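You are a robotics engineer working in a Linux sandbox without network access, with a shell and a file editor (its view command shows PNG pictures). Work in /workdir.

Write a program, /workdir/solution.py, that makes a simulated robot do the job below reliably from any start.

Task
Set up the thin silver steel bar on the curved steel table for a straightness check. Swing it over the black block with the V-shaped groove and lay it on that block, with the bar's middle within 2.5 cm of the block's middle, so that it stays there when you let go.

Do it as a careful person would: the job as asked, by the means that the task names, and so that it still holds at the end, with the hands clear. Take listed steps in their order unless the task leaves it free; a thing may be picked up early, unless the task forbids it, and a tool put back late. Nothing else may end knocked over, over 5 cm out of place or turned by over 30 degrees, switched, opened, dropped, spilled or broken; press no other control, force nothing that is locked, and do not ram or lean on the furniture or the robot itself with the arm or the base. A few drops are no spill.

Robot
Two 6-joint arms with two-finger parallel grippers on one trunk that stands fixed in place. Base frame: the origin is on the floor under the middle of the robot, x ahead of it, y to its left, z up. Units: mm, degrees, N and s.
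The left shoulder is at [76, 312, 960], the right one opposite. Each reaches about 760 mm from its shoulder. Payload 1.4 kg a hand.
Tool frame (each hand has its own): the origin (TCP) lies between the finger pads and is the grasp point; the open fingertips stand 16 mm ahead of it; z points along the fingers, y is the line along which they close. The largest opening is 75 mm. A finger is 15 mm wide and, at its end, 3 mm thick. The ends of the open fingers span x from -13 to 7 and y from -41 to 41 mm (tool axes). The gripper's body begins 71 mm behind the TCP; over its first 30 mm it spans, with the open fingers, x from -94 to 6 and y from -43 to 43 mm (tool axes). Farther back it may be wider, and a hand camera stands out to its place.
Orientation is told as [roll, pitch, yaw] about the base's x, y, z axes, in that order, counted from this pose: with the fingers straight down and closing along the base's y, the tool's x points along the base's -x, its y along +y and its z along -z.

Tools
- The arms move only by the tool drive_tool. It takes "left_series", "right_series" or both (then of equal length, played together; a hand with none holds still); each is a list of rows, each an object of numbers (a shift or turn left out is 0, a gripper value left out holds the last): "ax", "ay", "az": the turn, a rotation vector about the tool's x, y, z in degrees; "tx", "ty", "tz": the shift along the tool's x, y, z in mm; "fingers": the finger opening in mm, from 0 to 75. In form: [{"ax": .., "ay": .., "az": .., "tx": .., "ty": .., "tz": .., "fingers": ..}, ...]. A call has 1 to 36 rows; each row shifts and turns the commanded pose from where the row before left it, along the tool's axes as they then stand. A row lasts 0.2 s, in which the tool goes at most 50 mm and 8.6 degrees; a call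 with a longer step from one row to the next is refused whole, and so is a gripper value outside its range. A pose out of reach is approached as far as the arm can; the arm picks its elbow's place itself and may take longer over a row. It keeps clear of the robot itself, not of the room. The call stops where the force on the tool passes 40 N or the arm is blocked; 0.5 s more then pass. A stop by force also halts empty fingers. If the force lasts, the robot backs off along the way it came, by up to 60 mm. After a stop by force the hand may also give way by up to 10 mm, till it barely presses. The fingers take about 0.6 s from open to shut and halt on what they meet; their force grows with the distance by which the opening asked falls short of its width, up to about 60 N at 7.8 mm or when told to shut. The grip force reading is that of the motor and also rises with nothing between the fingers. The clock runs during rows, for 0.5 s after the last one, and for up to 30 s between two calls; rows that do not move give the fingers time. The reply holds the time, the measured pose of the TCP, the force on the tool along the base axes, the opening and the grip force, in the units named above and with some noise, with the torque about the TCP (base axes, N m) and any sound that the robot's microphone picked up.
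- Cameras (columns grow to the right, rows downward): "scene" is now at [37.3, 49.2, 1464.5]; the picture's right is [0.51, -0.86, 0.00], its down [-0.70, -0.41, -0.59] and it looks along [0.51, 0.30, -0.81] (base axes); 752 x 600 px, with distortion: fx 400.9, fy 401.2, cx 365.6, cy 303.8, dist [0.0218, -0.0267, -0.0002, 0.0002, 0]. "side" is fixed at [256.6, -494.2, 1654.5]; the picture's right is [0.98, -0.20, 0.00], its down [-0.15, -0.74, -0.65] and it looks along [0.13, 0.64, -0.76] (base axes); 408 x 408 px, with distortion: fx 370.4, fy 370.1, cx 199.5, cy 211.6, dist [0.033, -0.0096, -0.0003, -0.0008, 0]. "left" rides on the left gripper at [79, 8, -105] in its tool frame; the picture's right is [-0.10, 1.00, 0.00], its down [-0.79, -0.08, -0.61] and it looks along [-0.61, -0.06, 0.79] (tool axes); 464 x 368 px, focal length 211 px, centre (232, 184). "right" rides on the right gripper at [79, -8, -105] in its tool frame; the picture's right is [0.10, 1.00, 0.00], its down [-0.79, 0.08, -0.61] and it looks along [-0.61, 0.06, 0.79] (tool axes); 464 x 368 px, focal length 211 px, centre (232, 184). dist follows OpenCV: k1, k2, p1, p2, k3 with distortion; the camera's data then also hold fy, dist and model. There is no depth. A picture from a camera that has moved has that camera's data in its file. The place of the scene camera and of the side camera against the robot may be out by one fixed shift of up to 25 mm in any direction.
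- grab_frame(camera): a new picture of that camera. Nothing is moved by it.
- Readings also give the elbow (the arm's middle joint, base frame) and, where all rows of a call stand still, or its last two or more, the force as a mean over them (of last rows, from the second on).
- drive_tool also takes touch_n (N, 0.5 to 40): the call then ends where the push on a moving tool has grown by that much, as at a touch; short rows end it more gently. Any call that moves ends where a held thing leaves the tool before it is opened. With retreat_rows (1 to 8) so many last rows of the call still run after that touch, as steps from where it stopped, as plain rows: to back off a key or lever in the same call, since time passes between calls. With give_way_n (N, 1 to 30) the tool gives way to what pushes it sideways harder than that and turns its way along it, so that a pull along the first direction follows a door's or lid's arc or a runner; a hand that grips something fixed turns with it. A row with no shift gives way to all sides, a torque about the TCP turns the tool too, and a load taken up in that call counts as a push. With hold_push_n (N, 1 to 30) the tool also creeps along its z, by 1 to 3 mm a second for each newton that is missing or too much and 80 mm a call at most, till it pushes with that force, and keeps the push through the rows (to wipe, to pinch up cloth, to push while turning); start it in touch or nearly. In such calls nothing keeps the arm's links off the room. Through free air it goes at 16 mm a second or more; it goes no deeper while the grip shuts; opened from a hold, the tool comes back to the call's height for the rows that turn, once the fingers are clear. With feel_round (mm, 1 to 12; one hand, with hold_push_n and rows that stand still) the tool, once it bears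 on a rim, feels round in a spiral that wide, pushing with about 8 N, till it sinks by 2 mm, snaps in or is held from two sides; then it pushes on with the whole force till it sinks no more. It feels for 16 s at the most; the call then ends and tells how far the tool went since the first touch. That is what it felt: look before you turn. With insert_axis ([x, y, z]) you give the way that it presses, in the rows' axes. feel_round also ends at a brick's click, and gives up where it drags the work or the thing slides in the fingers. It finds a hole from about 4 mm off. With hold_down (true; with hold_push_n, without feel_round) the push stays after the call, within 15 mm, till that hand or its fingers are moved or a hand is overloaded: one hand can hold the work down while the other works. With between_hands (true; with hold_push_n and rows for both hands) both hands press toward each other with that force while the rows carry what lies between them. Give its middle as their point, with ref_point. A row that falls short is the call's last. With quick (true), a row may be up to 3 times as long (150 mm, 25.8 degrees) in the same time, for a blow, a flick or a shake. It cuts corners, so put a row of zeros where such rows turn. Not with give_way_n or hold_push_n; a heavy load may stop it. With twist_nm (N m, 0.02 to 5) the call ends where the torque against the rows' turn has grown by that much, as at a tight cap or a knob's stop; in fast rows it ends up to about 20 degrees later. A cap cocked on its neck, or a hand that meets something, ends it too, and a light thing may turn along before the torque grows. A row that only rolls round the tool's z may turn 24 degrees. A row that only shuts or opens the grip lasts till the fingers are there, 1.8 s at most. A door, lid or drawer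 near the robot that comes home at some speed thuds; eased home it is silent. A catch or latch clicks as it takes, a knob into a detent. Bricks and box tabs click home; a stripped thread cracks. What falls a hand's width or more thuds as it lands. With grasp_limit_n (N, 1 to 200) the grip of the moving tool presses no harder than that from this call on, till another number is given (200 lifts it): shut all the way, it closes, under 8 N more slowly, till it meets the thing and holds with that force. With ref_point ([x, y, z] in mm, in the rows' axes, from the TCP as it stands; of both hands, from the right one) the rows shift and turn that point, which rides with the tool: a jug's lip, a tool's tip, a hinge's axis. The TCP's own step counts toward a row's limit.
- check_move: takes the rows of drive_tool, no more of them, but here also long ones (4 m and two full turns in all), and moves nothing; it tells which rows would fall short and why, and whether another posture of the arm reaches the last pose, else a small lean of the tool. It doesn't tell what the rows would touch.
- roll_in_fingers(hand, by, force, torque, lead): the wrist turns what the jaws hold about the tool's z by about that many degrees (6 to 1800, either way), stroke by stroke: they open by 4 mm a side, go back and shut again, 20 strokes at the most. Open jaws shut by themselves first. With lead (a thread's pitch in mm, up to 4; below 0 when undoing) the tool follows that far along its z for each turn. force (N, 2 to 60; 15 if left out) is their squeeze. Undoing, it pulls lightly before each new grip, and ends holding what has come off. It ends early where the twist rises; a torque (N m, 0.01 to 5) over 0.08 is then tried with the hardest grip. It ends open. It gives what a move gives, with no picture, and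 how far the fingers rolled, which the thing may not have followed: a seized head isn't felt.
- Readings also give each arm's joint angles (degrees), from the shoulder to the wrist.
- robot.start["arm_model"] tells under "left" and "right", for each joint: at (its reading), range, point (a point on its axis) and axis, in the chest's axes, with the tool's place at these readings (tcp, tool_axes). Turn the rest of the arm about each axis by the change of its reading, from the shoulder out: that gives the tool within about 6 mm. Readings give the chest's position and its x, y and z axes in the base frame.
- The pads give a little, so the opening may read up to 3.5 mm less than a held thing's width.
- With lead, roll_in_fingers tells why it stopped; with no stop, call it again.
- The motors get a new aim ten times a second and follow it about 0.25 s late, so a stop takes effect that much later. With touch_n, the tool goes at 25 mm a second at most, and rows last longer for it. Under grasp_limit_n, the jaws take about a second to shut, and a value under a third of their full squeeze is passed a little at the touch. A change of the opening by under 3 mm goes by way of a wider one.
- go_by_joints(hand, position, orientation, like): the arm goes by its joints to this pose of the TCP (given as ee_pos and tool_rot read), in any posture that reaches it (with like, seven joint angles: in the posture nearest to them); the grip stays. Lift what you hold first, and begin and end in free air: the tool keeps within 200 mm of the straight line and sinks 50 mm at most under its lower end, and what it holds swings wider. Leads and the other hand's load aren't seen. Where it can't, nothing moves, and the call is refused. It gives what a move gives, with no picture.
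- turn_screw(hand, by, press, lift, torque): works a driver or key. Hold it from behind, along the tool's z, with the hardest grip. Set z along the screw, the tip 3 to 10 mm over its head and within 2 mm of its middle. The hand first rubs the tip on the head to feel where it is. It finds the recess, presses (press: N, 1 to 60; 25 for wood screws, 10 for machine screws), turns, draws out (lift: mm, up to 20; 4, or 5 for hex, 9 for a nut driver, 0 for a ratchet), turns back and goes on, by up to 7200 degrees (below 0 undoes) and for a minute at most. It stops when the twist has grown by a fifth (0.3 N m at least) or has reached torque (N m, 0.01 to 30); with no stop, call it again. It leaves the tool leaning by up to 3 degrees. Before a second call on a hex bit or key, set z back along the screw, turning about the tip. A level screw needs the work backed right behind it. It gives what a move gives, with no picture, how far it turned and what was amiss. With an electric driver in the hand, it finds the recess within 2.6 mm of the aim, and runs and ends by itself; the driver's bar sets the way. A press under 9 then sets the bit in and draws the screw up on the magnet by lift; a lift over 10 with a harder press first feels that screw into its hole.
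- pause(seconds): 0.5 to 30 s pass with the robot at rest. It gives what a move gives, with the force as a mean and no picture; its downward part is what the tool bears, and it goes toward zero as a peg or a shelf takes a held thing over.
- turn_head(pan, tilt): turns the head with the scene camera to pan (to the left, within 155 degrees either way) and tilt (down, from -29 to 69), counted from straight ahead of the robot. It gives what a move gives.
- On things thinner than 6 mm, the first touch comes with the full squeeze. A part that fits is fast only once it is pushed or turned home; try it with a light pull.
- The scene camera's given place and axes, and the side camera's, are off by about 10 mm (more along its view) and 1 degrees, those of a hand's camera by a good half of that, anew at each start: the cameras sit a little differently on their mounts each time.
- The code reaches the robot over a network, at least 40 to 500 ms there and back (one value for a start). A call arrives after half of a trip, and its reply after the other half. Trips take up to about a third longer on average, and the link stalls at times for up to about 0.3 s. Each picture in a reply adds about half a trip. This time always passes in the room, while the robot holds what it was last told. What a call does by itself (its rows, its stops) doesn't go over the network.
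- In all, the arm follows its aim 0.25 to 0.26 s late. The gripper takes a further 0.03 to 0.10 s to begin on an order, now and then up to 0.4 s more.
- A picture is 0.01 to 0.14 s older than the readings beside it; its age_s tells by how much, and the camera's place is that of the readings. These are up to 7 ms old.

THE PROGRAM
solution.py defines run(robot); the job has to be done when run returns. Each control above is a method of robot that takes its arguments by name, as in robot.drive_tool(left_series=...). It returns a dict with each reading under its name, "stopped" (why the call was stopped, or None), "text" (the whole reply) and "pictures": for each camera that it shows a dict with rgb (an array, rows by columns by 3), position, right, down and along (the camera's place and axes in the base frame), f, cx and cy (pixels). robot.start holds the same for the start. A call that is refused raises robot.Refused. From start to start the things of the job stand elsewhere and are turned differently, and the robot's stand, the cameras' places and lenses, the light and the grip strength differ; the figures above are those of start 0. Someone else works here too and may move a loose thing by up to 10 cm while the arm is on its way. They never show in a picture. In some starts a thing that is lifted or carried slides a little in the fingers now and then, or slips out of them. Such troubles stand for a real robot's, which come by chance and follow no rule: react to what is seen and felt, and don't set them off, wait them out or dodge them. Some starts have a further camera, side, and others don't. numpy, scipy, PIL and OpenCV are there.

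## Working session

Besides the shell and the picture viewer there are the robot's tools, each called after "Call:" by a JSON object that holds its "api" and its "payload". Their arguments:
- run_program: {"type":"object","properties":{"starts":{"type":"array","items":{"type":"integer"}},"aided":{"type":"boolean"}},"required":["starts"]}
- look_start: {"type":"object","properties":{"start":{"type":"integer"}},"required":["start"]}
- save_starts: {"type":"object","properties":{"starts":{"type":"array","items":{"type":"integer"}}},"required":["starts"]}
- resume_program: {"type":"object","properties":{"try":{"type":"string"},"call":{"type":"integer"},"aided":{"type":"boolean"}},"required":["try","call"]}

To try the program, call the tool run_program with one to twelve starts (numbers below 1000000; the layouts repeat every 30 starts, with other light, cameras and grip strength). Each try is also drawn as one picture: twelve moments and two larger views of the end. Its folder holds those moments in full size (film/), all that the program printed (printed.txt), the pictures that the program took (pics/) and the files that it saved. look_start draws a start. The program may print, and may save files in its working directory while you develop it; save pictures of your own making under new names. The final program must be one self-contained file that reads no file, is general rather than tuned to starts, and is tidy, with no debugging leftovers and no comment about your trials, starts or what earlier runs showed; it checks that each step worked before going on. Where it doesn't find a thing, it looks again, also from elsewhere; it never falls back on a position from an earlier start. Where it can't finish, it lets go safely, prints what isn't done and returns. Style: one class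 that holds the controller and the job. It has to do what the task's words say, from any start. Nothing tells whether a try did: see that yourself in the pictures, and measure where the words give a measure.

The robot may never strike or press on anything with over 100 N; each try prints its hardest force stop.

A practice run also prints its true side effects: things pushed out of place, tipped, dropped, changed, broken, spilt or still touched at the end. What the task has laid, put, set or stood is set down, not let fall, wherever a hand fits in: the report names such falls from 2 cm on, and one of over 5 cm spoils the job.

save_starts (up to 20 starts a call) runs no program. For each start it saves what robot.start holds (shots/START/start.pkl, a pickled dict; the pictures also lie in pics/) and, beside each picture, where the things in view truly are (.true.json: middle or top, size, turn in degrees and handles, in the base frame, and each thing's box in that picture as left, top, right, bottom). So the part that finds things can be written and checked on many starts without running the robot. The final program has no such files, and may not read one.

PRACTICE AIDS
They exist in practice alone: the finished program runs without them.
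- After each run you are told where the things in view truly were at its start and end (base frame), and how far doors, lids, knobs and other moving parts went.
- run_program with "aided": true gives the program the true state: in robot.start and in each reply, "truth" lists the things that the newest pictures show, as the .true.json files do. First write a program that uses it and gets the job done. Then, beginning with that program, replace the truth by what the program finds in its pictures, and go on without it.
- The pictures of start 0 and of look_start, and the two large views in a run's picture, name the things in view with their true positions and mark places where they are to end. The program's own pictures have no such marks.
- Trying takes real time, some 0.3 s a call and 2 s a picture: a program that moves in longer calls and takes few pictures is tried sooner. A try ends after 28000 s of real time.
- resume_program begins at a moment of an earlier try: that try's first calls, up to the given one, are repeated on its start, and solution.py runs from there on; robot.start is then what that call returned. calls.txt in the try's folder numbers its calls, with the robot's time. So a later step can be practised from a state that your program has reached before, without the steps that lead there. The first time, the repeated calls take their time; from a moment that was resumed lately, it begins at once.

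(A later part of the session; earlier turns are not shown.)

View /workdir/dev/v.png

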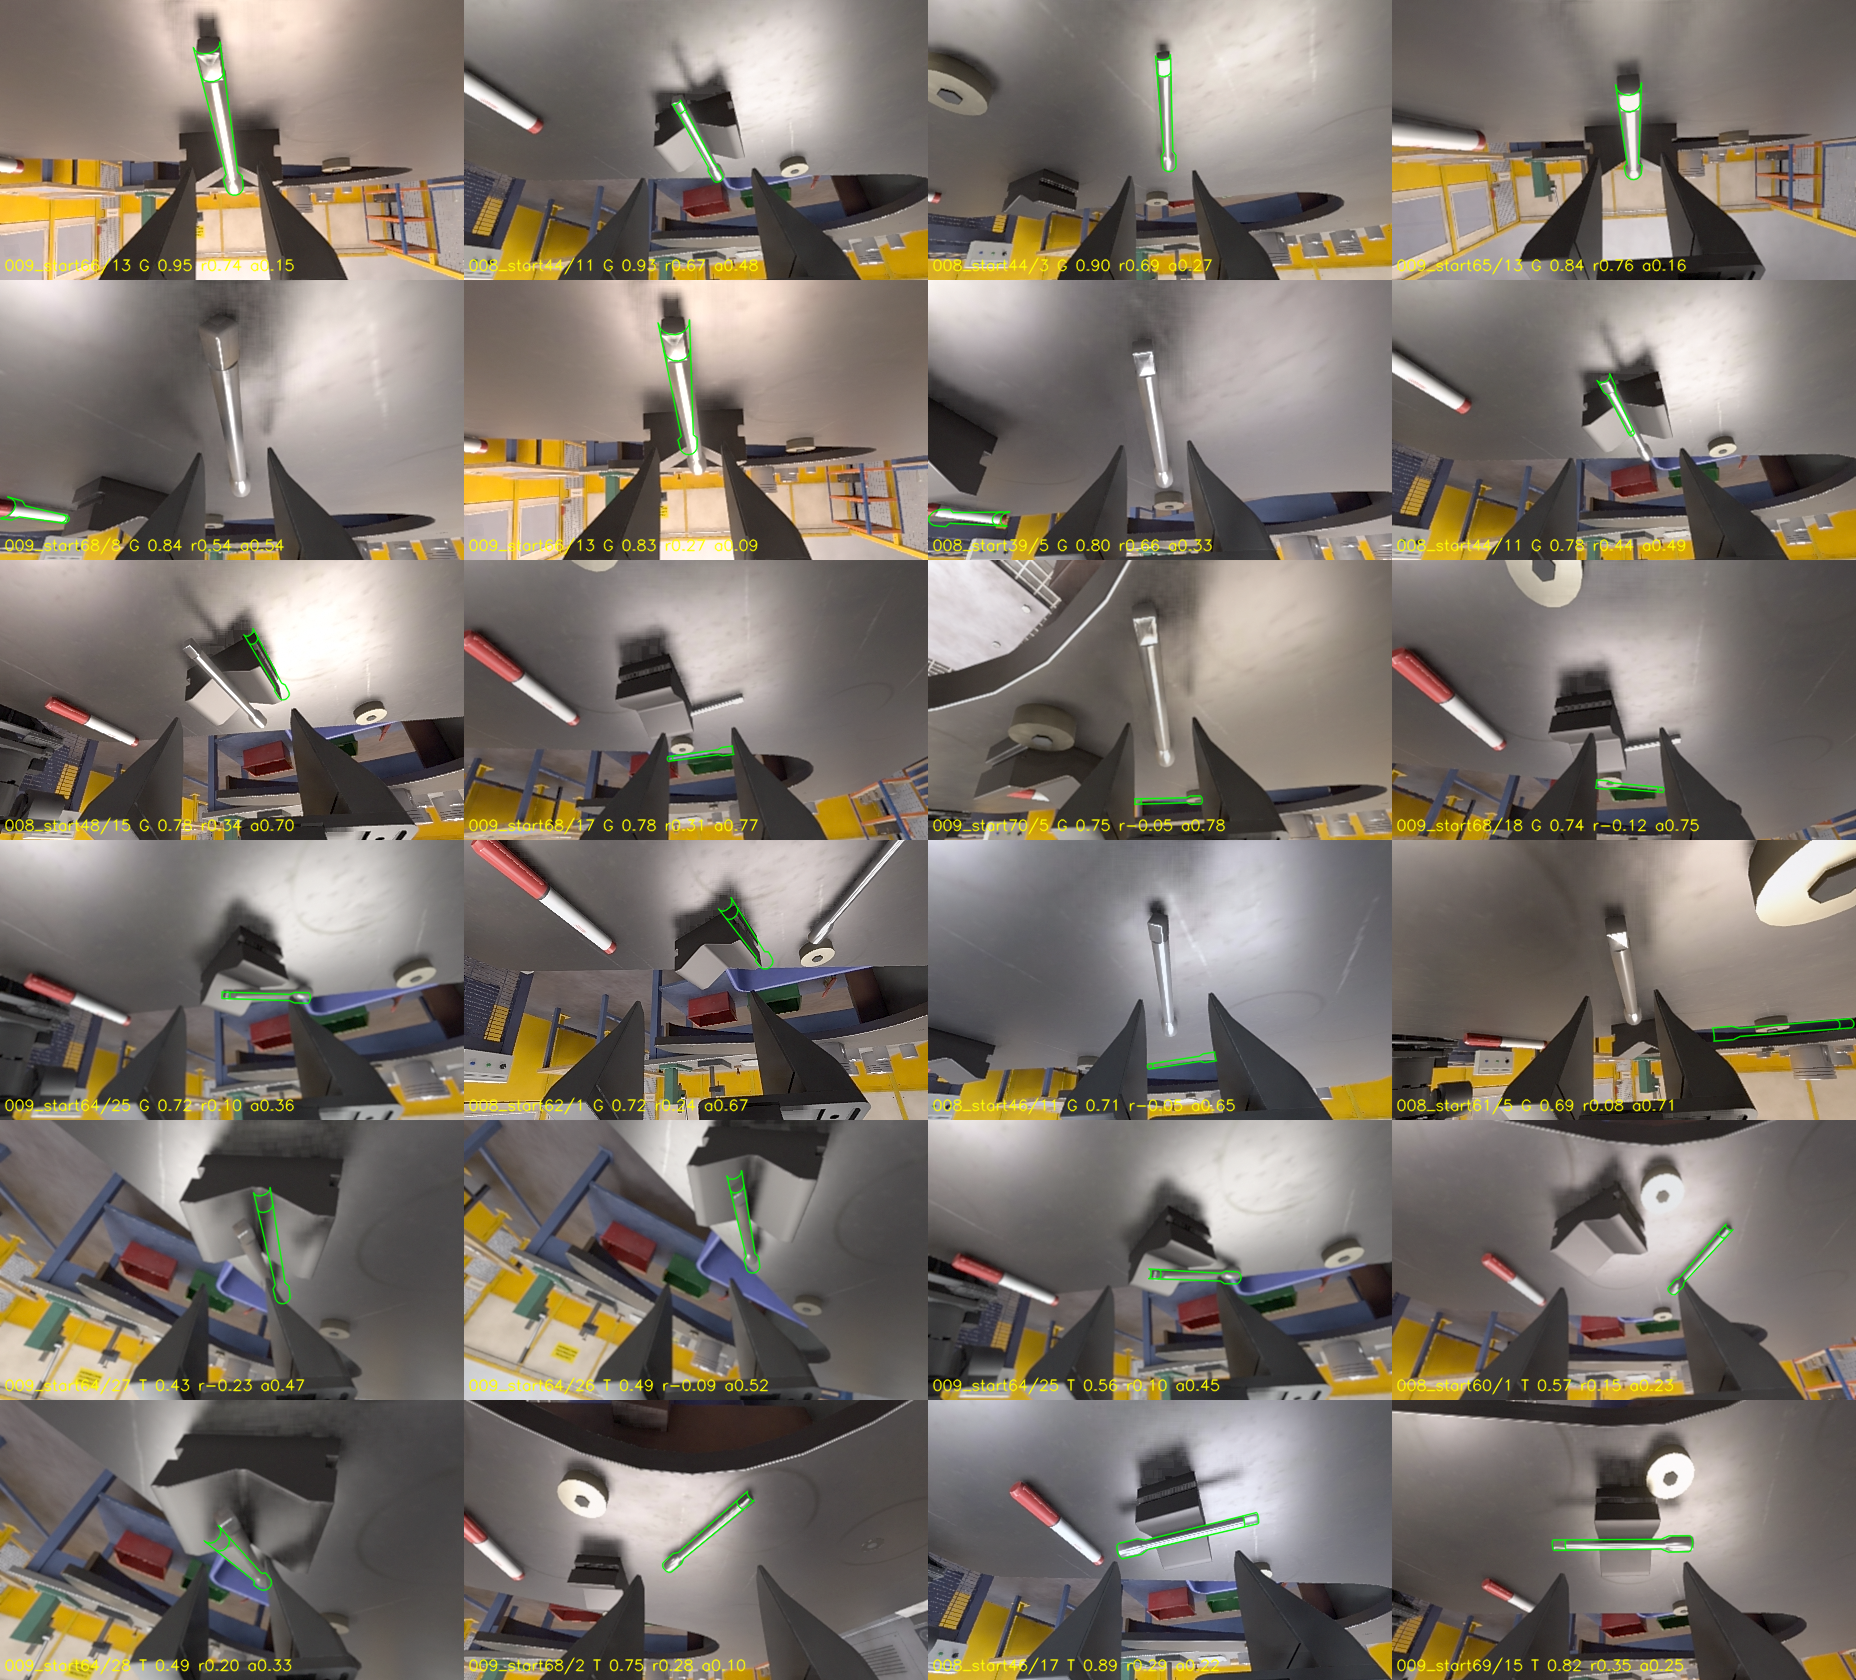

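```bash
cd /workdir && wc dev/core.py && sed -n 1,420p dev/core.py
```

```text
  775  4772 38659 dev/core.py
"""Lays the steel bar in the groove of the vee block, with the left arm.

Both things are found by matching their outlines in the pictures: roughly with the scene camera,
then closely with the hand camera, which steers every approach. Lengths are in mm, angles in degrees.
"""
from collections import namedtuple
from functools import partial
from itertools import product
from types import SimpleNamespace

import cv2
import numpy as np
from scipy.optimize import least_squares
from scipy.spatial.transform import Rotation

Pose = namedtuple("Pose", "point frame score", defaults=[0.0])

UP = np.array([0.0, 0.0, 1.0])
TOOL_DOWN = np.diag([-1.0, 1.0, -1.0])
PINCH = np.array([0.0, 0.0, 8.0])  # where the bar sits between the pads, in tool axes
TABLE = Pose(np.array([520.0, 200.0, 945.0]), np.eye(3))  # middle of the area that is searched
BAR_HEIGHT = 8.0  # of its axis over the table
SEAT_HEIGHT = 35.0  # of the bar's axis over the table when it lies in the groove
SOCKET_BIAS = 3.0  # the socket end is the heavy one, so it is laid a little nearer to the block
PRESS_DRIFT = 3.0  # a leaning hand creeps forward as it bears down
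ALLOWED_OFFSET = 20.0
BAR_SEEN, BLOCK_SEEN, FINGERS_SEEN = 0.42, 0.42, 0.4  # least match scores
BLOCK_KEPT = 0.3  # enough for a block that is just where it was last seen
APPROACH = (42, 75), (25, 42), (12, 24)  # where the hand stops to look: back and up from the grasp
BLURS = (8, 5, 3, 2, 1.4, 1)
ATTEMPTS = 10

# How far a pose may be missed: along, across, up, roll, pitch, yaw.
LOOSE = (2, 2, 0.5, 10, 6, 6)
AT_BAR = (0.5, 0.5, 0.5, 5, 1, 1)
AT_BLOCK = (2, 0.5, 0.5, 12, 3, 2)


def unit(vectors):
    return vectors / (np.linalg.norm(vectors, axis=-1, keepdims=True) + 1e-9)


def toward(direction, way):
    """The direction or its opposite, whichever points that way."""
    return direction if direction @ way > 0 else -direction


def distance(pose, other):
    return np.linalg.norm(pose.point - other.point)


def turn(vector):
    return cv2.Rodrigues(np.radians(np.asarray(vector, float)))[0]


def turn_vector(matrix):
    return Rotation.from_matrix(matrix).as_rotvec(degrees=True)


def frame_along(direction):
    """Axes with x along the direction and y level."""
    ahead, left = unit(direction), unit(np.cross(UP, direction))
    return np.column_stack([ahead, left, np.cross(ahead, left)])


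def level_frame(direction):
    return frame_along(direction * [1, 1, 0])


def leaning_tool(direction, lean):
    """Tool axes that straddle a bar of this direction, the fingers leaning forward along it."""
    return frame_along(direction) @ turn([0, -lean, 0]) @ TOOL_DOWN


def soft(value, scale):
    return value / (np.abs(value) + scale)


def block_edges():
    """Points on the block's edges, with the normals of the upright face and the other face there."""
    edges = []
    for x, y in product((-1, 1), repeat=2):
        end = (x, 0, 0)
        edges += [((30 * x, 0, 0), (30 * x, 45 * y, 0), end, -UP, 4),
                  ((30 * x, 45 * y, 48), (30 * x, 35 * y, 48), end, UP, 2),
                  ((30 * x, 35 * y, 48), (30 * x, 3 * y, 30), end, (0, -0.49 * y, 0.87), 5),
                  ((30 * x, 45 * y, 0), (30 * x, 45 * y, 15), end, (0, y, 0), 2),
                  ((30 * x, 45 * y, 26), (30 * x, 45 * y, 48), end, (0, y, 0), 3),
                  ((0, 45 * y, 48), (30 * x, 45 * y, 48), (0, y, 0), UP, 4),
                  ((0, 45 * y, 0), (30 * x, 45 * y, 0), (0, y, 0), -UP, 3)]
    rows = [(np.add(a, np.subtract(b, a) * (k + 0.5) / count) - SEAT_HEIGHT * UP, upright, other)
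            for a, b, upright, other, count in edges for k in range(count)]
    return np.float32(rows).transpose(1, 0, 2)


def finger_edges(gap):
    """Points and directions of the fingers' outline as the hand camera sees it, in tool axes."""
    lines = [((4.8, 2.5, 15), (6, 6.8, -13)), ((6, 6.8, -13), (6, 21.3, -48)), ((4.8, 0.6, 16), (4.8, 1.8, 16)),
             ((3.9, 0, 15), (-8, 0, 14.6)), ((-8, 0, 14.6), (-43.7, 0, -40))]
    rows = []
    for line, side in product(lines, (-1, 1)):
        a, b = (np.array(line) + [0, gap / 2, 0]) * [1, side, 1]
        rows += [(a + (b - a) * (k + 0.5) / 6, b - a) for k in range(6)]
    return np.float32(rows).transpose(1, 0, 2)


class Job:
    def __init__(self, robot):
        self.robot = robot
        self.reading = robot.start
        self.random = np.random.default_rng(0)
        self.edges = block_edges()

        model = robot.start["arm_model"]["left"]
        chest = np.array(robot.start["chest position"])
        self.joints = [k for k, (low, high) in enumerate(model["range"]) if high > low]
        self.rest_angles, limits, pivots, self.axes = (
            np.array(model[key], float)[self.joints] for key in ("at", "range", "point", "axis"))
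        self.pivots = pivots + chest
        self.rest = Pose(np.array(model["tcp"]) + chest, np.array(model["tool_axes"]).T)
        # The margins keep the elbow well bent and the wrist off its end stop.
        self.low = limits[:, 0] + [8, 8, 38, 6, 10, 8]
        self.high = limits[:, 1] - [8, 8, 15, 13, 10, 8]

        self.camera_shift = np.zeros(3)  # of the hand camera from its given place, in tool axes
        self.arm_tilt = np.zeros(3)  # true tool axes against the read ones, in the arm's plane
        self.block = None  # x runs along the groove, the origin is the bar's seat
        self.bar = None  # x points to the socket end
        self.held = None  # the bar in tool axes, from the pinch
        self.set_down = None  # where the hand took the bar from
        self.missed = []  # grasp points that gave no hold

    # ---- Pictures ----

    def view(self, camera="left"):
        """Takes a picture and prepares the maps that the matching needs."""
        picture = self.robot.grab_frame(camera=camera)["pictures"][camera]
        view = SimpleNamespace(
            focal=picture["f"], centre=np.float32([picture["cx"], picture["cy"]]) - 0.5,
            point=np.array(picture["position"]),
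            frame=np.column_stack([picture["right"], picture["down"], picture["along"]]))
        rgb = picture["rgb"].astype(np.float32)
        if "dist" in picture:
            lens = np.array([[view.focal, 0, view.centre[0]], [0, view.focal, view.centre[1]], [0, 0, 1]])
            rgb = cv2.undistort(rgb, lens, np.array(picture["dist"]))
        shade = np.log(rgb.mean(2) + 12)
        view.shade = {blur: cv2.GaussianBlur(shade, (0, 0), 0.6 * blur) for blur in BLURS}
        view.slope = {}
        for blur in BLURS:
            smooth = cv2.GaussianBlur(shade, (0, 0), blur) * (0.31 * blur)
            view.slope[blur] = np.dstack([cv2.Sobel(smooth, -1, 1, 0), cv2.Sobel(smooth, -1, 0, 1)])
        colour = np.log(cv2.GaussianBlur(rgb, (0, 0), 1.2) + 25)
        view.tint = np.clip(4 * (np.ptp(colour, axis=2) - 0.28), 0, 1)
        detail = soft((view.slope[1] ** 2).sum(2), 0.01)
        view.clutter = np.maximum(cv2.GaussianBlur(detail, (0, 0), 1.5), view.tint)
        if camera == "left":
            self.correct_hand_view(view)
        return view

    def correct_hand_view(self, view):
        """Places the hand camera by the fingertips in its picture and by the arm's known tilt."""
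        pinch, tool, _ = self.hand()
        tilt = self.tilt_at(pinch)
        view.point, view.frame = pinch + tilt @ (view.point - pinch), tilt @ view.frame
        if not self.camera_shift.any():
            nominal = Pose(pinch - tool @ PINCH, tool)
            fingers = self.fit(view, self.finger_score, nominal, (8, 5, 8, 0, 0, 0), 3, count=3000)
            if fingers.score > FINGERS_SEEN:
                self.camera_shift = (nominal.point - fingers.point) @ tool
        view.point = view.point + tool @ self.camera_shift

    @staticmethod
    def pixels(view, points):
        return view.focal * points[..., :2] / np.maximum(points[..., 2:], 10) + view.centre

    @staticmethod
    def sample(image, pixels):
        return cv2.remap(image, pixels.astype(np.float32), None, cv2.INTER_LINEAR)

    def edge(self, view, pixels, normal, blur):
        """The strength of the picture's slope at these pixels, and its cosine to the normal."""
        slope = self.sample(view.slope[blur], pixels)
        strength = np.hypot(slope[..., 0], slope[..., 1]) + 1e-6
        return strength, (slope[..., 0] * normal[..., 0] + slope[..., 1] * normal[..., 1]) / strength

    # ---- Match scores, for many poses at once, given in the camera's axes ----

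    def finger_score(self, view, point, frame, blur):
        places, directions = (part @ frame[0].T for part in finger_edges(self.gap()))
        places = places + point[:, None]
        normal = unit(np.cross(places, directions)[..., :2])
        strength, cosine = self.edge(view, self.pixels(view, places), normal, blur)
        return (cosine ** 4 * soft(strength, 0.15)).mean(1)

    def block_score(self, view, point, frame, blur):
        """Visible edges must show; the upright faces must be the darker side of theirs."""
        places, upright, other = self.edges
        to_camera = frame.transpose(0, 2, 1)
        eye = -(point[:, None] @ frame) - places
        sees_upright, sees_other = (eye * upright).sum(2) > 0, (eye * other).sum(2) > 0
        corner = other[:, 2] == 0
        seen = np.where(corner, sees_upright ^ sees_other, sees_upright | sees_other)
        dark = sees_upright | corner
        places = places @ to_camera + point[:, None]
        line = np.cross(places, np.cross(upright, other) @ to_camera)
        outward = np.sign((np.where(sees_upright[..., None], other, upright) @ to_camera * line).sum(2))
        strength, cosine = self.edge(view, self.pixels(view, places), unit(line[..., :2]), blur)
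        match = np.where(dark, (outward * cosine) ** 3 * soft(strength, 0.15),
                         0.7 * np.abs(cosine) ** 3 * soft(strength, 0.06))
        return (match * seen).sum(1) / np.maximum(seen.sum(1), 1)

    def bar_score(self, view, point, frame, blur, plain=0.0, hidden_row=np.inf):
        """The bar is an uncoloured rod with a bright streak, a square end and a socket.

        plain weighs how bare its surroundings must be; from hidden_row on the fingers cover its sides.
        """
        stations = np.float32(np.r_[np.linspace(-72, 72, 24), -96, -87, 87, 96])
        radius = np.float32(np.interp(stations, [42, 51], [5.4, 9]))[:, None]
        ahead = frame[:, None, :, 0]
        side = unit(np.cross(point[:, None], ahead))
        facing = np.cross(side, ahead)
        axis = point[:, None] + stations[:, None] * ahead
        across = unit(side[..., :2])
        lengthwise = across[..., ::-1] * np.float32([1, -1])

        def surface(sideways, outward):
            return self.pixels(view, axis + radius * (sideways * side + outward * facing))

        def side_edge(pixels):
            strength, cosine = self.edge(view, pixels, across, blur)
            return np.square(cosine * cosine) * soft(strength, 0.08)

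        def cross_edge(pixels, unseen=0.35):
            strength, cosine = self.edge(view, pixels, lengthwise, blur)
            return np.where(pixels[..., 1] < 3, unseen, cosine * cosine * soft(strength, 0.1)).mean(1)

        def spot(station, outward, sideways=(0,)):
            offset = np.float32(sideways)[:, None] * side + station * ahead + outward * facing
            return self.pixels(view, point[:, None] + offset)

        shade = partial(self.sample, view.shade[blur])
        margin = across * (1 + 2 * blur)
        top = surface(0, 1)
        outline = (side_edge(surface(1, 0)) + side_edge(surface(-1, 0))) / 2
        halo = np.minimum(side_edge(surface(1.5, 0) + margin), side_edge(surface(-1.5, 0) - margin))
        core = np.max([shade(surface(sideways, 0.9)) for sideways in (-0.35, 0, 0.35)], 0)
        flanks = shade(surface(0.8, 0.5)), shade(surface(-0.8, 0.5))
        streak = soft(core - 0.7 * np.maximum(*flanks) - 0.3 * np.minimum(*flanks), 0.2)
        streak[:, :2] = np.maximum(streak, outline)[:, :2]
        rod = 0.55 * outline + 0.45 * streak
        hidden = top[..., 1] > hidden_row
        body = (np.where(hidden, 0.25 + 0.15 * streak, rod - 0.3 * halo) - self.sample(view.tint, top))[:, :24]
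        body = np.where(top[:, :24, 1] < 3, 0.9 * body[:, 6:18].mean(1, keepdims=True), body)
        beyond = np.maximum(rod * ~hidden, 0)[:, 24:].mean(1)
        nearness = 1 / np.maximum(axis[:, :24, 2], 20)

        glint = shade(spot(57, 8, (-2, 0, 2))).max(1) - shade(spot(75, 13, (-2, 0, 2))).max(1)
        ends = (1 + hidden[:, 23]) * soft(glint, 0.6) - 2 * cross_edge(top[:, 3:18], unseen=0)
        for station, size in (-75, 5), (-62, 5), (75, 8):
            ends += cross_edge(spot(station, size, (-size / 2, 0, size / 2)))
        for station, size in (-75, 5), (75, 8):
            face_seen = station * ((point[:, None] * ahead).sum(2)[:, 0] + station) < 0
            ends += 0.5 * face_seen * cross_edge(spot(station, -size, (-size / 2, 0, size / 2)))

        score = (0.75 * (body * nearness).sum(1) / nearness.sum(1) + 0.25 * body.reshape(-1, 6, 4).mean(2).min(1)
                 + 0.1 * ends - 0.5 * beyond)
        if plain:
            left, right = (self.pixels(view, axis[:, ::2] + 24 * k * side) + 3 * k * across for k in (1, -1))
            clutter = self.sample(view.clutter, left) + self.sample(view.clutter, right)
            score -= 0.3 * plain * (clutter + soft((shade(left) - shade(right)) ** 2, 0.25)).mean(1)
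        return score

    # ---- Finding things ----

    def fit(self, view, score, guess, spread, first_blur, count=12000, trials=None):
        """The pose that scores best within about twice the spread (x, y, z, roll, pitch, yaw) of the guess."""
        spread = np.array(spread, float)

        def place(offsets):
            turns = Rotation.from_euler("xyz", offsets[:, 3:], degrees=True).as_matrix()
            return guess.point + offsets[:, :3] @ guess.frame.T, guess.frame @ turns

        def rate(offsets, blur):
            point, frame = place(offsets)
            match = score(view, np.float32((point - view.point) @ view.frame), np.float32(view.frame.T @ frame), blur)
            return match - 0.01 * ((offsets / (spread + 1e-6)) ** 2).sum(1)

        if trials is None:
            trials = self.random.uniform(-2, 2, (count, 6)) * spread
        blurs = [blur for blur in BLURS if blur <= first_blur] + [1] * 4
        for blur, keep, reach in zip(blurs, np.geomspace(300, 12, len(blurs)), np.geomspace(0.9, 0.1, len(blurs))):
            scores = np.concatenate([rate(part, blur) for part in np.array_split(trials, len(trials) // 4000 + 1)])
            best = trials[np.argsort(-scores)[:int(keep)]]
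            parent, one, another = best[self.random.integers(len(best), size=(3, 600 + 12 * len(best)))]
            jitter = self.random.normal(size=parent.shape) * np.minimum(spread, reach * (1 + blur))
            jitter[::2] = 0.3 * jitter[::2] + 0.5 * (one - another)[::2]
            trials = np.vstack([best, parent + jitter])
        point, frame = place(best[:1])
        return Pose(point[0], frame[0], scores.max())

    def streak_trials(self, view, middle, spread, count=20000):
        """Bar poses, as offsets from the middle, laid along the bright streaks of the picture."""
        ridges, angles = [], []
        for blur in (2, 5):
            xx, yy, xy = (cv2.Sobel(view.shade[blur], -1, *order) * 0.09 * blur ** 2
                          for order in ((2, 0), (0, 2), (1, 1)))
            uneven = np.hypot((xx - yy) / 2, xy)
            ridges.append(np.minimum(uneven - (xx + yy) / 2, 2 * uneven) * (1 - view.tint))
            angles.append(np.arctan2(2 * xy, xx - yy) / 2)
        pixels = np.indices(view.tint.shape)[::-1].reshape(2, -1).T
        angle = np.where(ridges[0] > ridges[1], *angles).ravel()

        def on_plane(pixels, height):
            rays = np.c_[(pixels - view.centre) / view.focal, np.ones(len(pixels))] @ view.frame.T
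            reach = (middle[2] + height - view.point[2]) / np.minimum(rays[:, 2], -1e-3)
            return view.point + rays * reach[:, None] - middle

        inside = (np.abs(on_plane(pixels, 0))[:, :2] < 2 * np.array(spread[:2]) + 40).all(1)
        weight = np.clip(np.maximum(*ridges).ravel() - 0.01, 0, 0.12).astype(float) ** 2 * inside + 1e-12
        chosen = self.random.choice(len(weight), count, p=weight / weight.sum())
        height, pitch = self.random.uniform(-2, 2, (2, count)) * [[spread[2]], [spread[4]]]
        point = on_plane(pixels[chosen], height)
        further = on_plane(pixels[chosen] + np.c_[np.cos(angle[chosen]), np.sin(angle[chosen])], height)
        ahead = unit(further - point) * self.random.choice([-1, 1], (count, 1))
        point += ahead * self.random.uniform(-65, 65, (count, 1))
        return np.c_[point, np.zeros(count), pitch, np.degrees(np.arctan2(ahead[:, 1], ahead[:, 0]))]

    def fit_bar(self, view, guess, spread, plain=0.0):
        """The bar near the guess, with its socket at either end, or None."""
        bar = max((self.fit(view, partial(self.bar_score, plain=plain), guess._replace(frame=guess.frame @ swap),
                            spread, 2) for swap in (np.eye(3), turn(180 * UP))), key=lambda pose: pose.score)
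        return bar if bar.score > BAR_SEEN else None

    def search_bar(self, view, middle, spread, plain):
        """The bar anywhere around the middle, turned any way, or None."""
        bar = self.fit(view, partial(self.bar_score, plain=plain), Pose(middle, np.eye(3)), spread, 1.4,
                       trials=self.streak_trials(view, middle, spread))
        return bar if bar.score > BAR_SEEN else None

    def spot_bar(self, view):
        """The bar anywhere on the table, or None."""
        return self.search_bar(view, TABLE.point + BAR_HEIGHT * UP, (140, 240, 15, 0, 0, 400), plain=1)

    def fit_block(self, view, guess):
        return self.fit(view, self.block_score, guess, (15, 15, 15, 5, 5, 6), 5)

    def see_block(self, view, guess):
        """Looks for the block near the guess and, if in doubt, all around it; keeps what it finds."""
        block = self.fit_block(view, guess)
        if block.score < BLOCK_SEEN + 0.1:
            around = self.fit(view, self.block_score, guess, (75, 75, 18, 4, 4, 50), 8, count=60000)
            block = max(block, around, key=lambda pose: pose.score)
        if block.score < (BLOCK_KEPT if distance(block, guess) < 20 else BLOCK_SEEN):
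            return False
        self.block = block
        return True

    def see_held_bar(self, view, slide):
        """Measures anew how the bar sits in the fingers."""
        pinch, tool, _ = self.hand()
        tips = self.pixels(view, (pinch + tool @ [5, 0, 8] - view.point) @ view.frame)
        bar = self.fit(view, partial(self.bar_score, hidden_row=tips[1] - 3), self.carried(),
                       (slide, 1.2, 2, 0, 3.5, 0.7), 2)
        if bar.score > BAR_SEEN:
            self.hold(bar)

    def overviews(self):
        """Pictures of the whole table, from ever other places."""
        pan, tilt = self.robot.start["head pan, tilt"]
        yield self.view("scene")
        if "side" in self.robot.start["pictures"]:
            yield self.view("side")
        if self.held is None:
            self.park()
        for swing, nod in (0, -8), (-25, 0), (25, 0):
            self.reading = self.robot.turn_head(pan=pan + swing, tilt=tilt + nod)
            view = self.view("scene")
            self.reading = self.robot.turn_head(pan=pan, tilt=tilt)
            yield view

    def find_block(self):
        """Finds the block from afar and measures it with the hand camera."""
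        seat = TABLE._replace(point=TABLE.point + SEAT_HEIGHT * UP)
        for view in self.overviews():
            guess = self.fit(view, self.block_score, seat, (130, 240, 15, 0, 0, 50), 3, count=70000)
            if guess.score > BLOCK_SEEN:
                self.bar = self.bar or self.spot_bar(view)
                self.look_at(guess.point)
                if self.see_block(self.view(), guess):
                    self.learn_tilt()
                    return True
        return False

    def learn_tilt(self):
        """The block stands level, so the tilt at which it is seen is the error of the arm's readings."""
        pinch = self.hand().point
        righting = turn(np.degrees(np.cross(self.block.frame[:, 2], UP)))
        self.arm_tilt = turn_vector(righting @ self.tilt_at(pinch)) @ self.arm_plane(pinch)
        self.block = Pose(pinch + righting @ (self.block.point - pinch), righting @ self.block.frame)

    def bar_places(self):
        """Where to look for the bar, the likeliest place first."""
        if self.bar is not None:
            yield self.bar.point
        for bar in filter(None, map(self.spot_bar, self.overviews())):
            yield bar.point
        for step in (0, 0, 0), (-100, 120, 0), (-100, -120, 0):
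            yield self.block.point + step
        for step in (0, 0, 0), (-40, 200, 0):
            yield TABLE.point + step

    def find_bar(self):
        """Finds the bar with the hand camera, on the table or else resting on the block."""
        for place in self.bar_places():
            place = np.r_[place[:2], self.table_level()]
            self.look_at(place)
            view = self.view()
            bars = [self.search_bar(view, place, (100, 100, 10, 0, 3, 400), plain=0.5)]
            if np.linalg.norm(place - self.block.point) < 200:
                block = self.fit_block(view, self.block)
```

```bash
cd /workdir && sed -n 420,900p dev/core.py
```

```text
                block = self.fit_block(view, self.block)
                if block.score > BLOCK_SEEN:
                    self.block = block
                if self.set_down is not None:
                    bars.append(self.search_bar(view, self.block.point, (45, 45, 12, 0, 12, 400), plain=0.2))
            if any(bars):
                self.bar = max(filter(None, bars), key=lambda pose: pose.score)
                return True
        return False

    def table_level(self):
        """The height of the bar's axis when it lies on the table."""
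        return self.block.point[2] - SEAT_HEIGHT + BAR_HEIGHT

    # ---- The arm ----

    def gap(self):
        return self.reading["left_finger_gap"]

    def angles(self):
        return np.array(self.reading["left_joint angles"])[self.joints]

    def arm_plane(self, point):
        return level_frame(point - self.pivots[0])

    def tilt_at(self, point):
        return turn(self.arm_plane(point) @ self.arm_tilt)

    def read_hand(self):
        tool = Rotation.from_euler("xyz", self.reading["left_tool_rot"], degrees=True).as_matrix() @ TOOL_DOWN
        return Pose(np.array(self.reading["left_ee_pos"]) + tool @ PINCH, tool)

    def hand(self):
        """The pinch point, and the tool's axes put right by the arm's tilt."""
        pinch, tool, _ = self.read_hand()
        return Pose(pinch, self.tilt_at(pinch) @ tool)

    def forward(self, angles):
        """The pinch point and the tool's axes at these joint angles."""
        frame, shift = np.eye(3), np.zeros(3)
        for pivot, axis, change in zip(self.pivots, self.axes, angles - self.rest_angles):
            shift = shift + frame @ pivot
            frame = frame @ turn(axis * change)
            shift = shift - frame @ pivot
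        tool = frame @ self.rest.frame
        return frame @ self.rest.point + shift + tool @ PINCH, tool

    def solve(self, point, tool, slack, angles=None):
        """Joint angles that come nearest to a read pose, and the squared miss in units of the slack."""
        heading = level_frame(np.cross(tool[:, 1], UP))
        if angles is None:
            outward = self.arm_plane(point)
            ahead = heading[:, 0] @ outward
            bearing, yaw = np.degrees(np.arctan2([outward[1, 0], ahead[1]], [outward[0, 0], ahead[0]]))
            angles = np.array([-bearing, 30, 70, 60, 90, yaw])

        def miss(angles):
            pinch, frame = self.forward(angles)
            return np.r_[(point - pinch) @ heading, turn_vector(tool @ frame.T) @ heading] / slack

        result = least_squares(miss, np.clip(angles, self.low, self.high), bounds=(self.low, self.high),
                               ftol=1e-3, xtol=1e-4, gtol=1e-3, max_nfev=40)
        return result.x, 2 * result.cost

    def drive(self, rows, **options):
        """Plays the rows and tells whether they ran to their end."""
        for first in range(0, len(rows), 36):
            self.reading = self.robot.drive_tool(left_series=rows[first:first + 36], **options)
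            if self.held is not None and self.gap() < 4:
                self.bar, self.held = self.carried(), None
                return False
            if self.reading["stopped"]:
                return False
        return True

    def path(self, goal, pace):
        """Rows that take the pinch straight to where it is at the goal's joint angles."""
        begin, (pinch, tool, _) = self.angles(), self.read_hand()
        origin, way = pinch, self.forward(goal)[0] - pinch
        count = int(max(np.linalg.norm(way) / pace, np.abs(goal - begin).max() / 5, 1)) + 1
        rows = []
        for share in np.arange(1, count + 1) / count:
            angles = begin + share * (goal - begin)
            angles, _ = self.solve(origin + share * way, self.forward(angles)[1], (0.3, 0.3, 0.3, 5, 5, 2), angles)
            next_pinch, next_tool = self.forward(angles)
            shift = (next_pinch - pinch - (next_tool - tool) @ PINCH) @ tool
            twist = turn_vector(tool.T @ next_tool)
            parts = int(max(np.linalg.norm(shift) / 45, np.linalg.norm(twist) / 8)) + 1
            for part in range(parts):
                values = np.r_[shift @ turn(twist * part / parts), twist] / parts
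                rows.append(dict(zip(("tx", "ty", "tz", "ax", "ay", "az"), values.tolist())))
            pinch, tool = next_pinch, next_tool
        return rows

    def move(self, point, tool, slack=LOOSE, pace=20, tolerance=12):
        """Brings the pinch to the point, making up for sag; False if it was stopped or lost the bar."""
        tool = self.tilt_at(point).T @ tool
        holding = self.held is not None
        for _ in range(3):
            goal = min((self.solve(point, tool, slack, start) for start in (self.angles(), None)),
                       key=lambda solution: round(solution[1]))[0]
            arrived = self.drive(self.path(goal, pace) + [{}] * 3)
            if holding and self.held is None:
                return False
            if arrived and np.linalg.norm(self.forward(goal)[0] - self.hand().point) < tolerance:
                break
            if 69 < self.angles()[3] < goal[3] - 4:  # the wrist has met its end stop early
                self.high[3] = self.angles()[3] - 2
        return arrived

    def press(self, depth):
        """Sinks gently until something bears the hand; False if nothing does within the depth."""
        lowest = self.hand().point[2] - depth
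        while True:
            pinch, tool, _ = self.hand()
            if pinch[2] < lowest or not self.drive([{}] * 8, hold_push_n=2, insert_axis=(-tool[2]).tolist()):
                return False
            if pinch[2] - self.hand().point[2] < 3:
                return True

    def set_fingers(self, opening):
        self.drive([{"fingers": opening}])

    def rise(self, height=60):
        """Lifts the hand straight up to this height over the bar's seat, if it is lower."""
        pinch, tool, _ = self.hand()
        seat = TABLE.point[2] + SEAT_HEIGHT if self.block is None else self.block.point[2]
        lack = seat + height - pinch[2]
        return lack < 15 or self.move(pinch + lack * UP, tool, (1, 1, 0.5, 10, 4, 3), pace=15, tolerance=15)

    def look_at(self, point, swing=0):
        """Holds the hand camera over the point, looking outward from the robot."""
        self.rise()
        if self.held is None and self.gap() < 70:
            self.set_fingers(75)
        ahead = turn(swing * UP) @ self.arm_plane(point)[:, 0]
        self.move(point - 70 * ahead + 115 * UP, leaning_tool(ahead, 22), (8, 4, 1, 10, 6, 6), tolerance=30)

    def park(self):
        self.rise()
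        point = self.rest.point + 50 * UP
        self.move(point, leaning_tool(self.arm_plane(point)[:, 0], 20), tolerance=30)

    # ---- The job ----

    def hold(self, bar):
        pinch, tool, _ = self.hand()
        ahead = unit(bar.frame[:, 0] @ tool * [1, 0, 1])
        self.held = Pose((bar.point - pinch) @ tool * [1, 0, 1],
                         np.column_stack([ahead, [0, 1, 0], np.cross(ahead, [0, 1, 0])]))

    def carried(self):
        pinch, tool, _ = self.hand()
        return Pose(pinch + tool @ self.held.point, tool @ self.held.frame)

    def intrusion(self, pinch, tool, opening):
        """How deep the fingers, the gripper's body or the hand camera would reach into the block."""
        half = opening / 2
        parts = [(79, 8, -113, 27)] + [(x, side * y, z, size) for side in (-1, 1) for x, y, z, size in (
            (-2, half + 2, 0, 9), (-6, half + 4, -22, 13), (-12, half + 12, -55, 20), (-15, 35, -90, 24))]
        parts = np.array(parts, float)
        x, y, z = np.abs((pinch + parts[:, :3] @ tool.T - self.block.point) @ self.block.frame + SEAT_HEIGHT * UP).T
        outside = np.maximum([x - 30, y - 45, z - np.interp(y, [3, 35], [30, 48])], 0)
        return max((parts[:, 3] - np.linalg.norm(outside, axis=0)).max(), 0)

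    def strain(self, point, tool, slack):
        return self.solve(point, self.tilt_at(point).T @ tool, slack)[1]

    def is_raised(self):
        """Whether the bar rests on the block rather than on the table."""
        return distance(self.bar, self.block) < 110 and self.bar.point[2] > self.table_level() + 12

    def bar_axis(self):
        """The bar's direction, taken as level unless it rests on the block."""
        return unit(self.bar.frame[:, 0] * [1, 1, self.is_raised()])

    def grasp_pose(self, way, lean, station, up):
        """The hand's pose over a station of the bar, which is counted that way from its middle."""
        ahead = toward(self.bar_axis(), way)
        return self.bar.point + station * ahead + up * UP, leaning_tool(ahead, lean)

    def best_station(self):
        """The grasp nearest to the bar's middle that keeps its near end in the hand camera's picture."""
        return min(self.camera_shift[0] - 3, 0)

    def plan_grasp(self):
        """The way, lean, station and opening at which the bar is best taken and then laid, or None."""
        plans = []
        axis, groove = self.bar_axis(), level_frame(self.block.frame[:, 0])[:, 0]
        back, up = APPROACH[-1]
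        for way, lean, shift in product((axis, -axis), (10, 18, 25, 30, 34, 38), (0, -12, 12, -24, 24, 36)):
            station = self.best_station() + shift
            grasp = self.grasp_pose(way, lean, station, 0)
            hover = self.grasp_pose(way, lean, min(station, self.best_station()) - back, up)
            cost = ((lean - 25) / (9 if lean > 25 else 15)) ** 2 + (shift / (10 if shift > 0 else 14)) ** 2
            cost += sum(20 for missed in self.missed if np.linalg.norm(grasp[0] - missed) < 15)
            crowding, opening = min((max(self.intrusion(*pose, opening) for pose in (grasp, hover)) ** 2 / 4
                                     + (42 - opening) / 6, opening) for opening in (42, 28))
            plans.append((cost + crowding, way, lean, station, opening))
        best, least = None, np.inf
        for cost, way, lean, station, opening in sorted(plans, key=lambda plan: plan[0]):
            if cost > least:
                break
            strain = self.strain(*self.grasp_pose(way, lean, station, 0), AT_BAR)
            cost += strain + min(self.strain(self.block.point + station * ahead + 15 * UP,
                                             leaning_tool(ahead, lean), AT_BLOCK) for ahead in (groove, -groove))
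            if strain < 100 and cost < least:
                best, least = (way, lean, station, opening), cost
        return best

    def follow_bar(self):
        """Measures the bar anew from close by; False unless it is seen whole, about where it was."""
        view, before = self.view(), self.bar._replace(frame=frame_along(self.bar_axis()))
        bar = self.fit_bar(view, before, (14, 9, 8, 0, 3, 4))
        if bar is None:
            return False
        self.bar = bar
        ends = self.pixels(view, (bar.point + np.outer([-75, 75], bar.frame[:, 0]) - view.point) @ view.frame)
        return ends[:, 1].min() > 8 and distance(bar, before) < 25 and bar.point[2] > self.table_level() - 25

    def pick(self, way, lean, station, opening):
        """Closes in on the bar, looking at it after each step, takes it and lifts it."""
        self.set_fingers(opening)
        for back, up in APPROACH:
            pose = self.grasp_pose(way, lean, min(station, self.best_station()) - back, up)
            if not self.move(*pose, LOOSE if up > 30 else AT_BAR) or not self.follow_bar():
                return False
        if not self.move(*self.grasp_pose(way, lean, station, 22), AT_BAR, tolerance=opening / 6):
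            return False
        point, tool = self.grasp_pose(way, lean, station, -2)
        down = self.move(point, tool, AT_BAR, pace=6, tolerance=5) if self.is_raised() else self.press(60)
        if down and abs(self.hand().frame[2, 1]) > 0.1 and not self.is_raised():
            self.set_fingers(20)  # a tilted hand touched with one finger only, and now gets lower
            down = self.press(20)
        if down:
            self.set_fingers(0)
        if not down or not 6 < self.gap() < 14:
            self.missed.append(point)
            self.set_fingers(opening)
            return False
        self.set_down = self.hand()
        axis = self.bar_axis() + (0 if self.is_raised() else 0.03) * UP  # the socket props up its end
        self.hold(Pose(self.set_down.point + axis * ((self.bar.point - self.set_down.point) @ axis), frame_along(axis)))
        self.see_held_bar(self.view(), slide=10)
        self.rise()
        return self.held is not None

    def lay_pose(self, way, back, up):
        """The hand's pose that has the held bar along the groove, back and up from its seat."""
        groove, ahead = toward(self.block.frame[:, 0], way), self.held.frame[:, 0]
        socket_way = -np.sign(ahead[0])
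        tool = leaning_tool(groove, np.degrees(np.arcsin(socket_way * ahead[2])))
        return self.block.point - (back + socket_way * SOCKET_BIAS) * groove + up * UP - tool @ self.held.point, tool

    def lay_error(self, way):
        """The held bar's place against its seat: that way along the groove, across and up."""
        point, tool = self.lay_pose(way, 0, 0)
        return (self.carried().point - point - tool @ self.held.point) @ frame_along(toward(self.block.frame[:, 0], way))

    def follow_block(self):
        """Measures the block and the held bar anew; False if the block is no longer where it was."""
        view = self.view()
        self.see_held_bar(view, slide=8)
        block = self.fit_block(view, self.block)
        if block.score < BLOCK_KEPT or distance(block, self.block) > 25:
            return False
        self.block = block
        return True

    def seat_bar(self):
        """Swings the bar over the block and lowers it into the groove; True once it rests there."""
        groove = self.block.frame[:, 0]
        way = min((groove, -groove), key=lambda way: self.strain(*self.lay_pose(way, 0, 15), AT_BLOCK)
                  + 0.3 * way @ self.hand().frame[:, 0])
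        for back, up in (25, 60), (PRESS_DRIFT, 28), (PRESS_DRIFT, 22), (PRESS_DRIFT, 22):
            if not self.move(*self.lay_pose(way, back, up), AT_BLOCK) or not self.follow_block():
                return False
            along, across, _ = self.lay_error(way)
            if up < 30 and abs(along + back) < 5 and abs(across) < 4:
                break
        if not self.press(50) or not self.follow_block():
            return False
        return (np.abs(self.lay_error(way)) < [11, 10, 15]).all()

    def let_go(self):
        self.bar, self.held = self.carried(), None
        self.set_fingers(26)
        self.rise()

    def lay(self):
        """Lays the held bar on the block; True if it was let go there."""
        for _ in range(5):
            if self.seat_bar():
                self.let_go()
                return True
            if self.held is None or not self.rise():
                break
            if not self.see_block(self.view(), self.block) and not self.find_block():
                break
            if self.held is None:
                break
        self.put_back()
        return False

    def put_back(self):
        """Sets a bar that is still held down where it came from."""
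        pinch, tool, _ = self.set_down
        for up in (75, 20):
            if self.held is not None and self.rise():
                self.move(pinch + up * UP, tool, AT_BAR)
        if self.held is not None:
            self.press(60)
        if self.held is not None:
            self.let_go()

    def bar_is_laid(self):
        """Whether the bar is seen lying in the groove, near enough to the block's middle."""
        for swing in (0, 35):
            self.look_at(self.block.point - 25 * UP, swing)
            view = self.view()
            if self.see_block(view, self.block):
                bar = self.fit_bar(view, self.block, (25, 1.5, 2, 0, 1.5, 1))
                if bar is not None and distance(bar, self.block) < ALLOWED_OFFSET:
                    return True
        return False

    def work(self):
        """Does the job; returns what kept it from that, or None."""
        if not self.find_block():
            return "the block was not found"
        for _ in range(ATTEMPTS):
            if not self.find_bar():
                return "the bar was not found"
            plan = self.plan_grasp()
            if plan is None:
                return "the bar is out of reach"
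            if self.pick(*plan) and self.lay() and self.bar_is_laid():
                return None
        return "it could not be taken and laid in %d attempts" % ATTEMPTS

    def run(self):
        try:
            trouble = self.work()
        except self.robot.Refused as refusal:
            trouble = "the robot refused a call: %s" % refusal
        try:
            if self.held is not None:
                self.put_back()
            self.park()
        except self.robot.Refused as refusal:
            print("The hand is not parked: %s" % refusal)
        print("The bar lies on the block." if trouble is None else "The bar is not laid on the block: %s." % trouble)


def run(robot):
    Job(robot).run()
```

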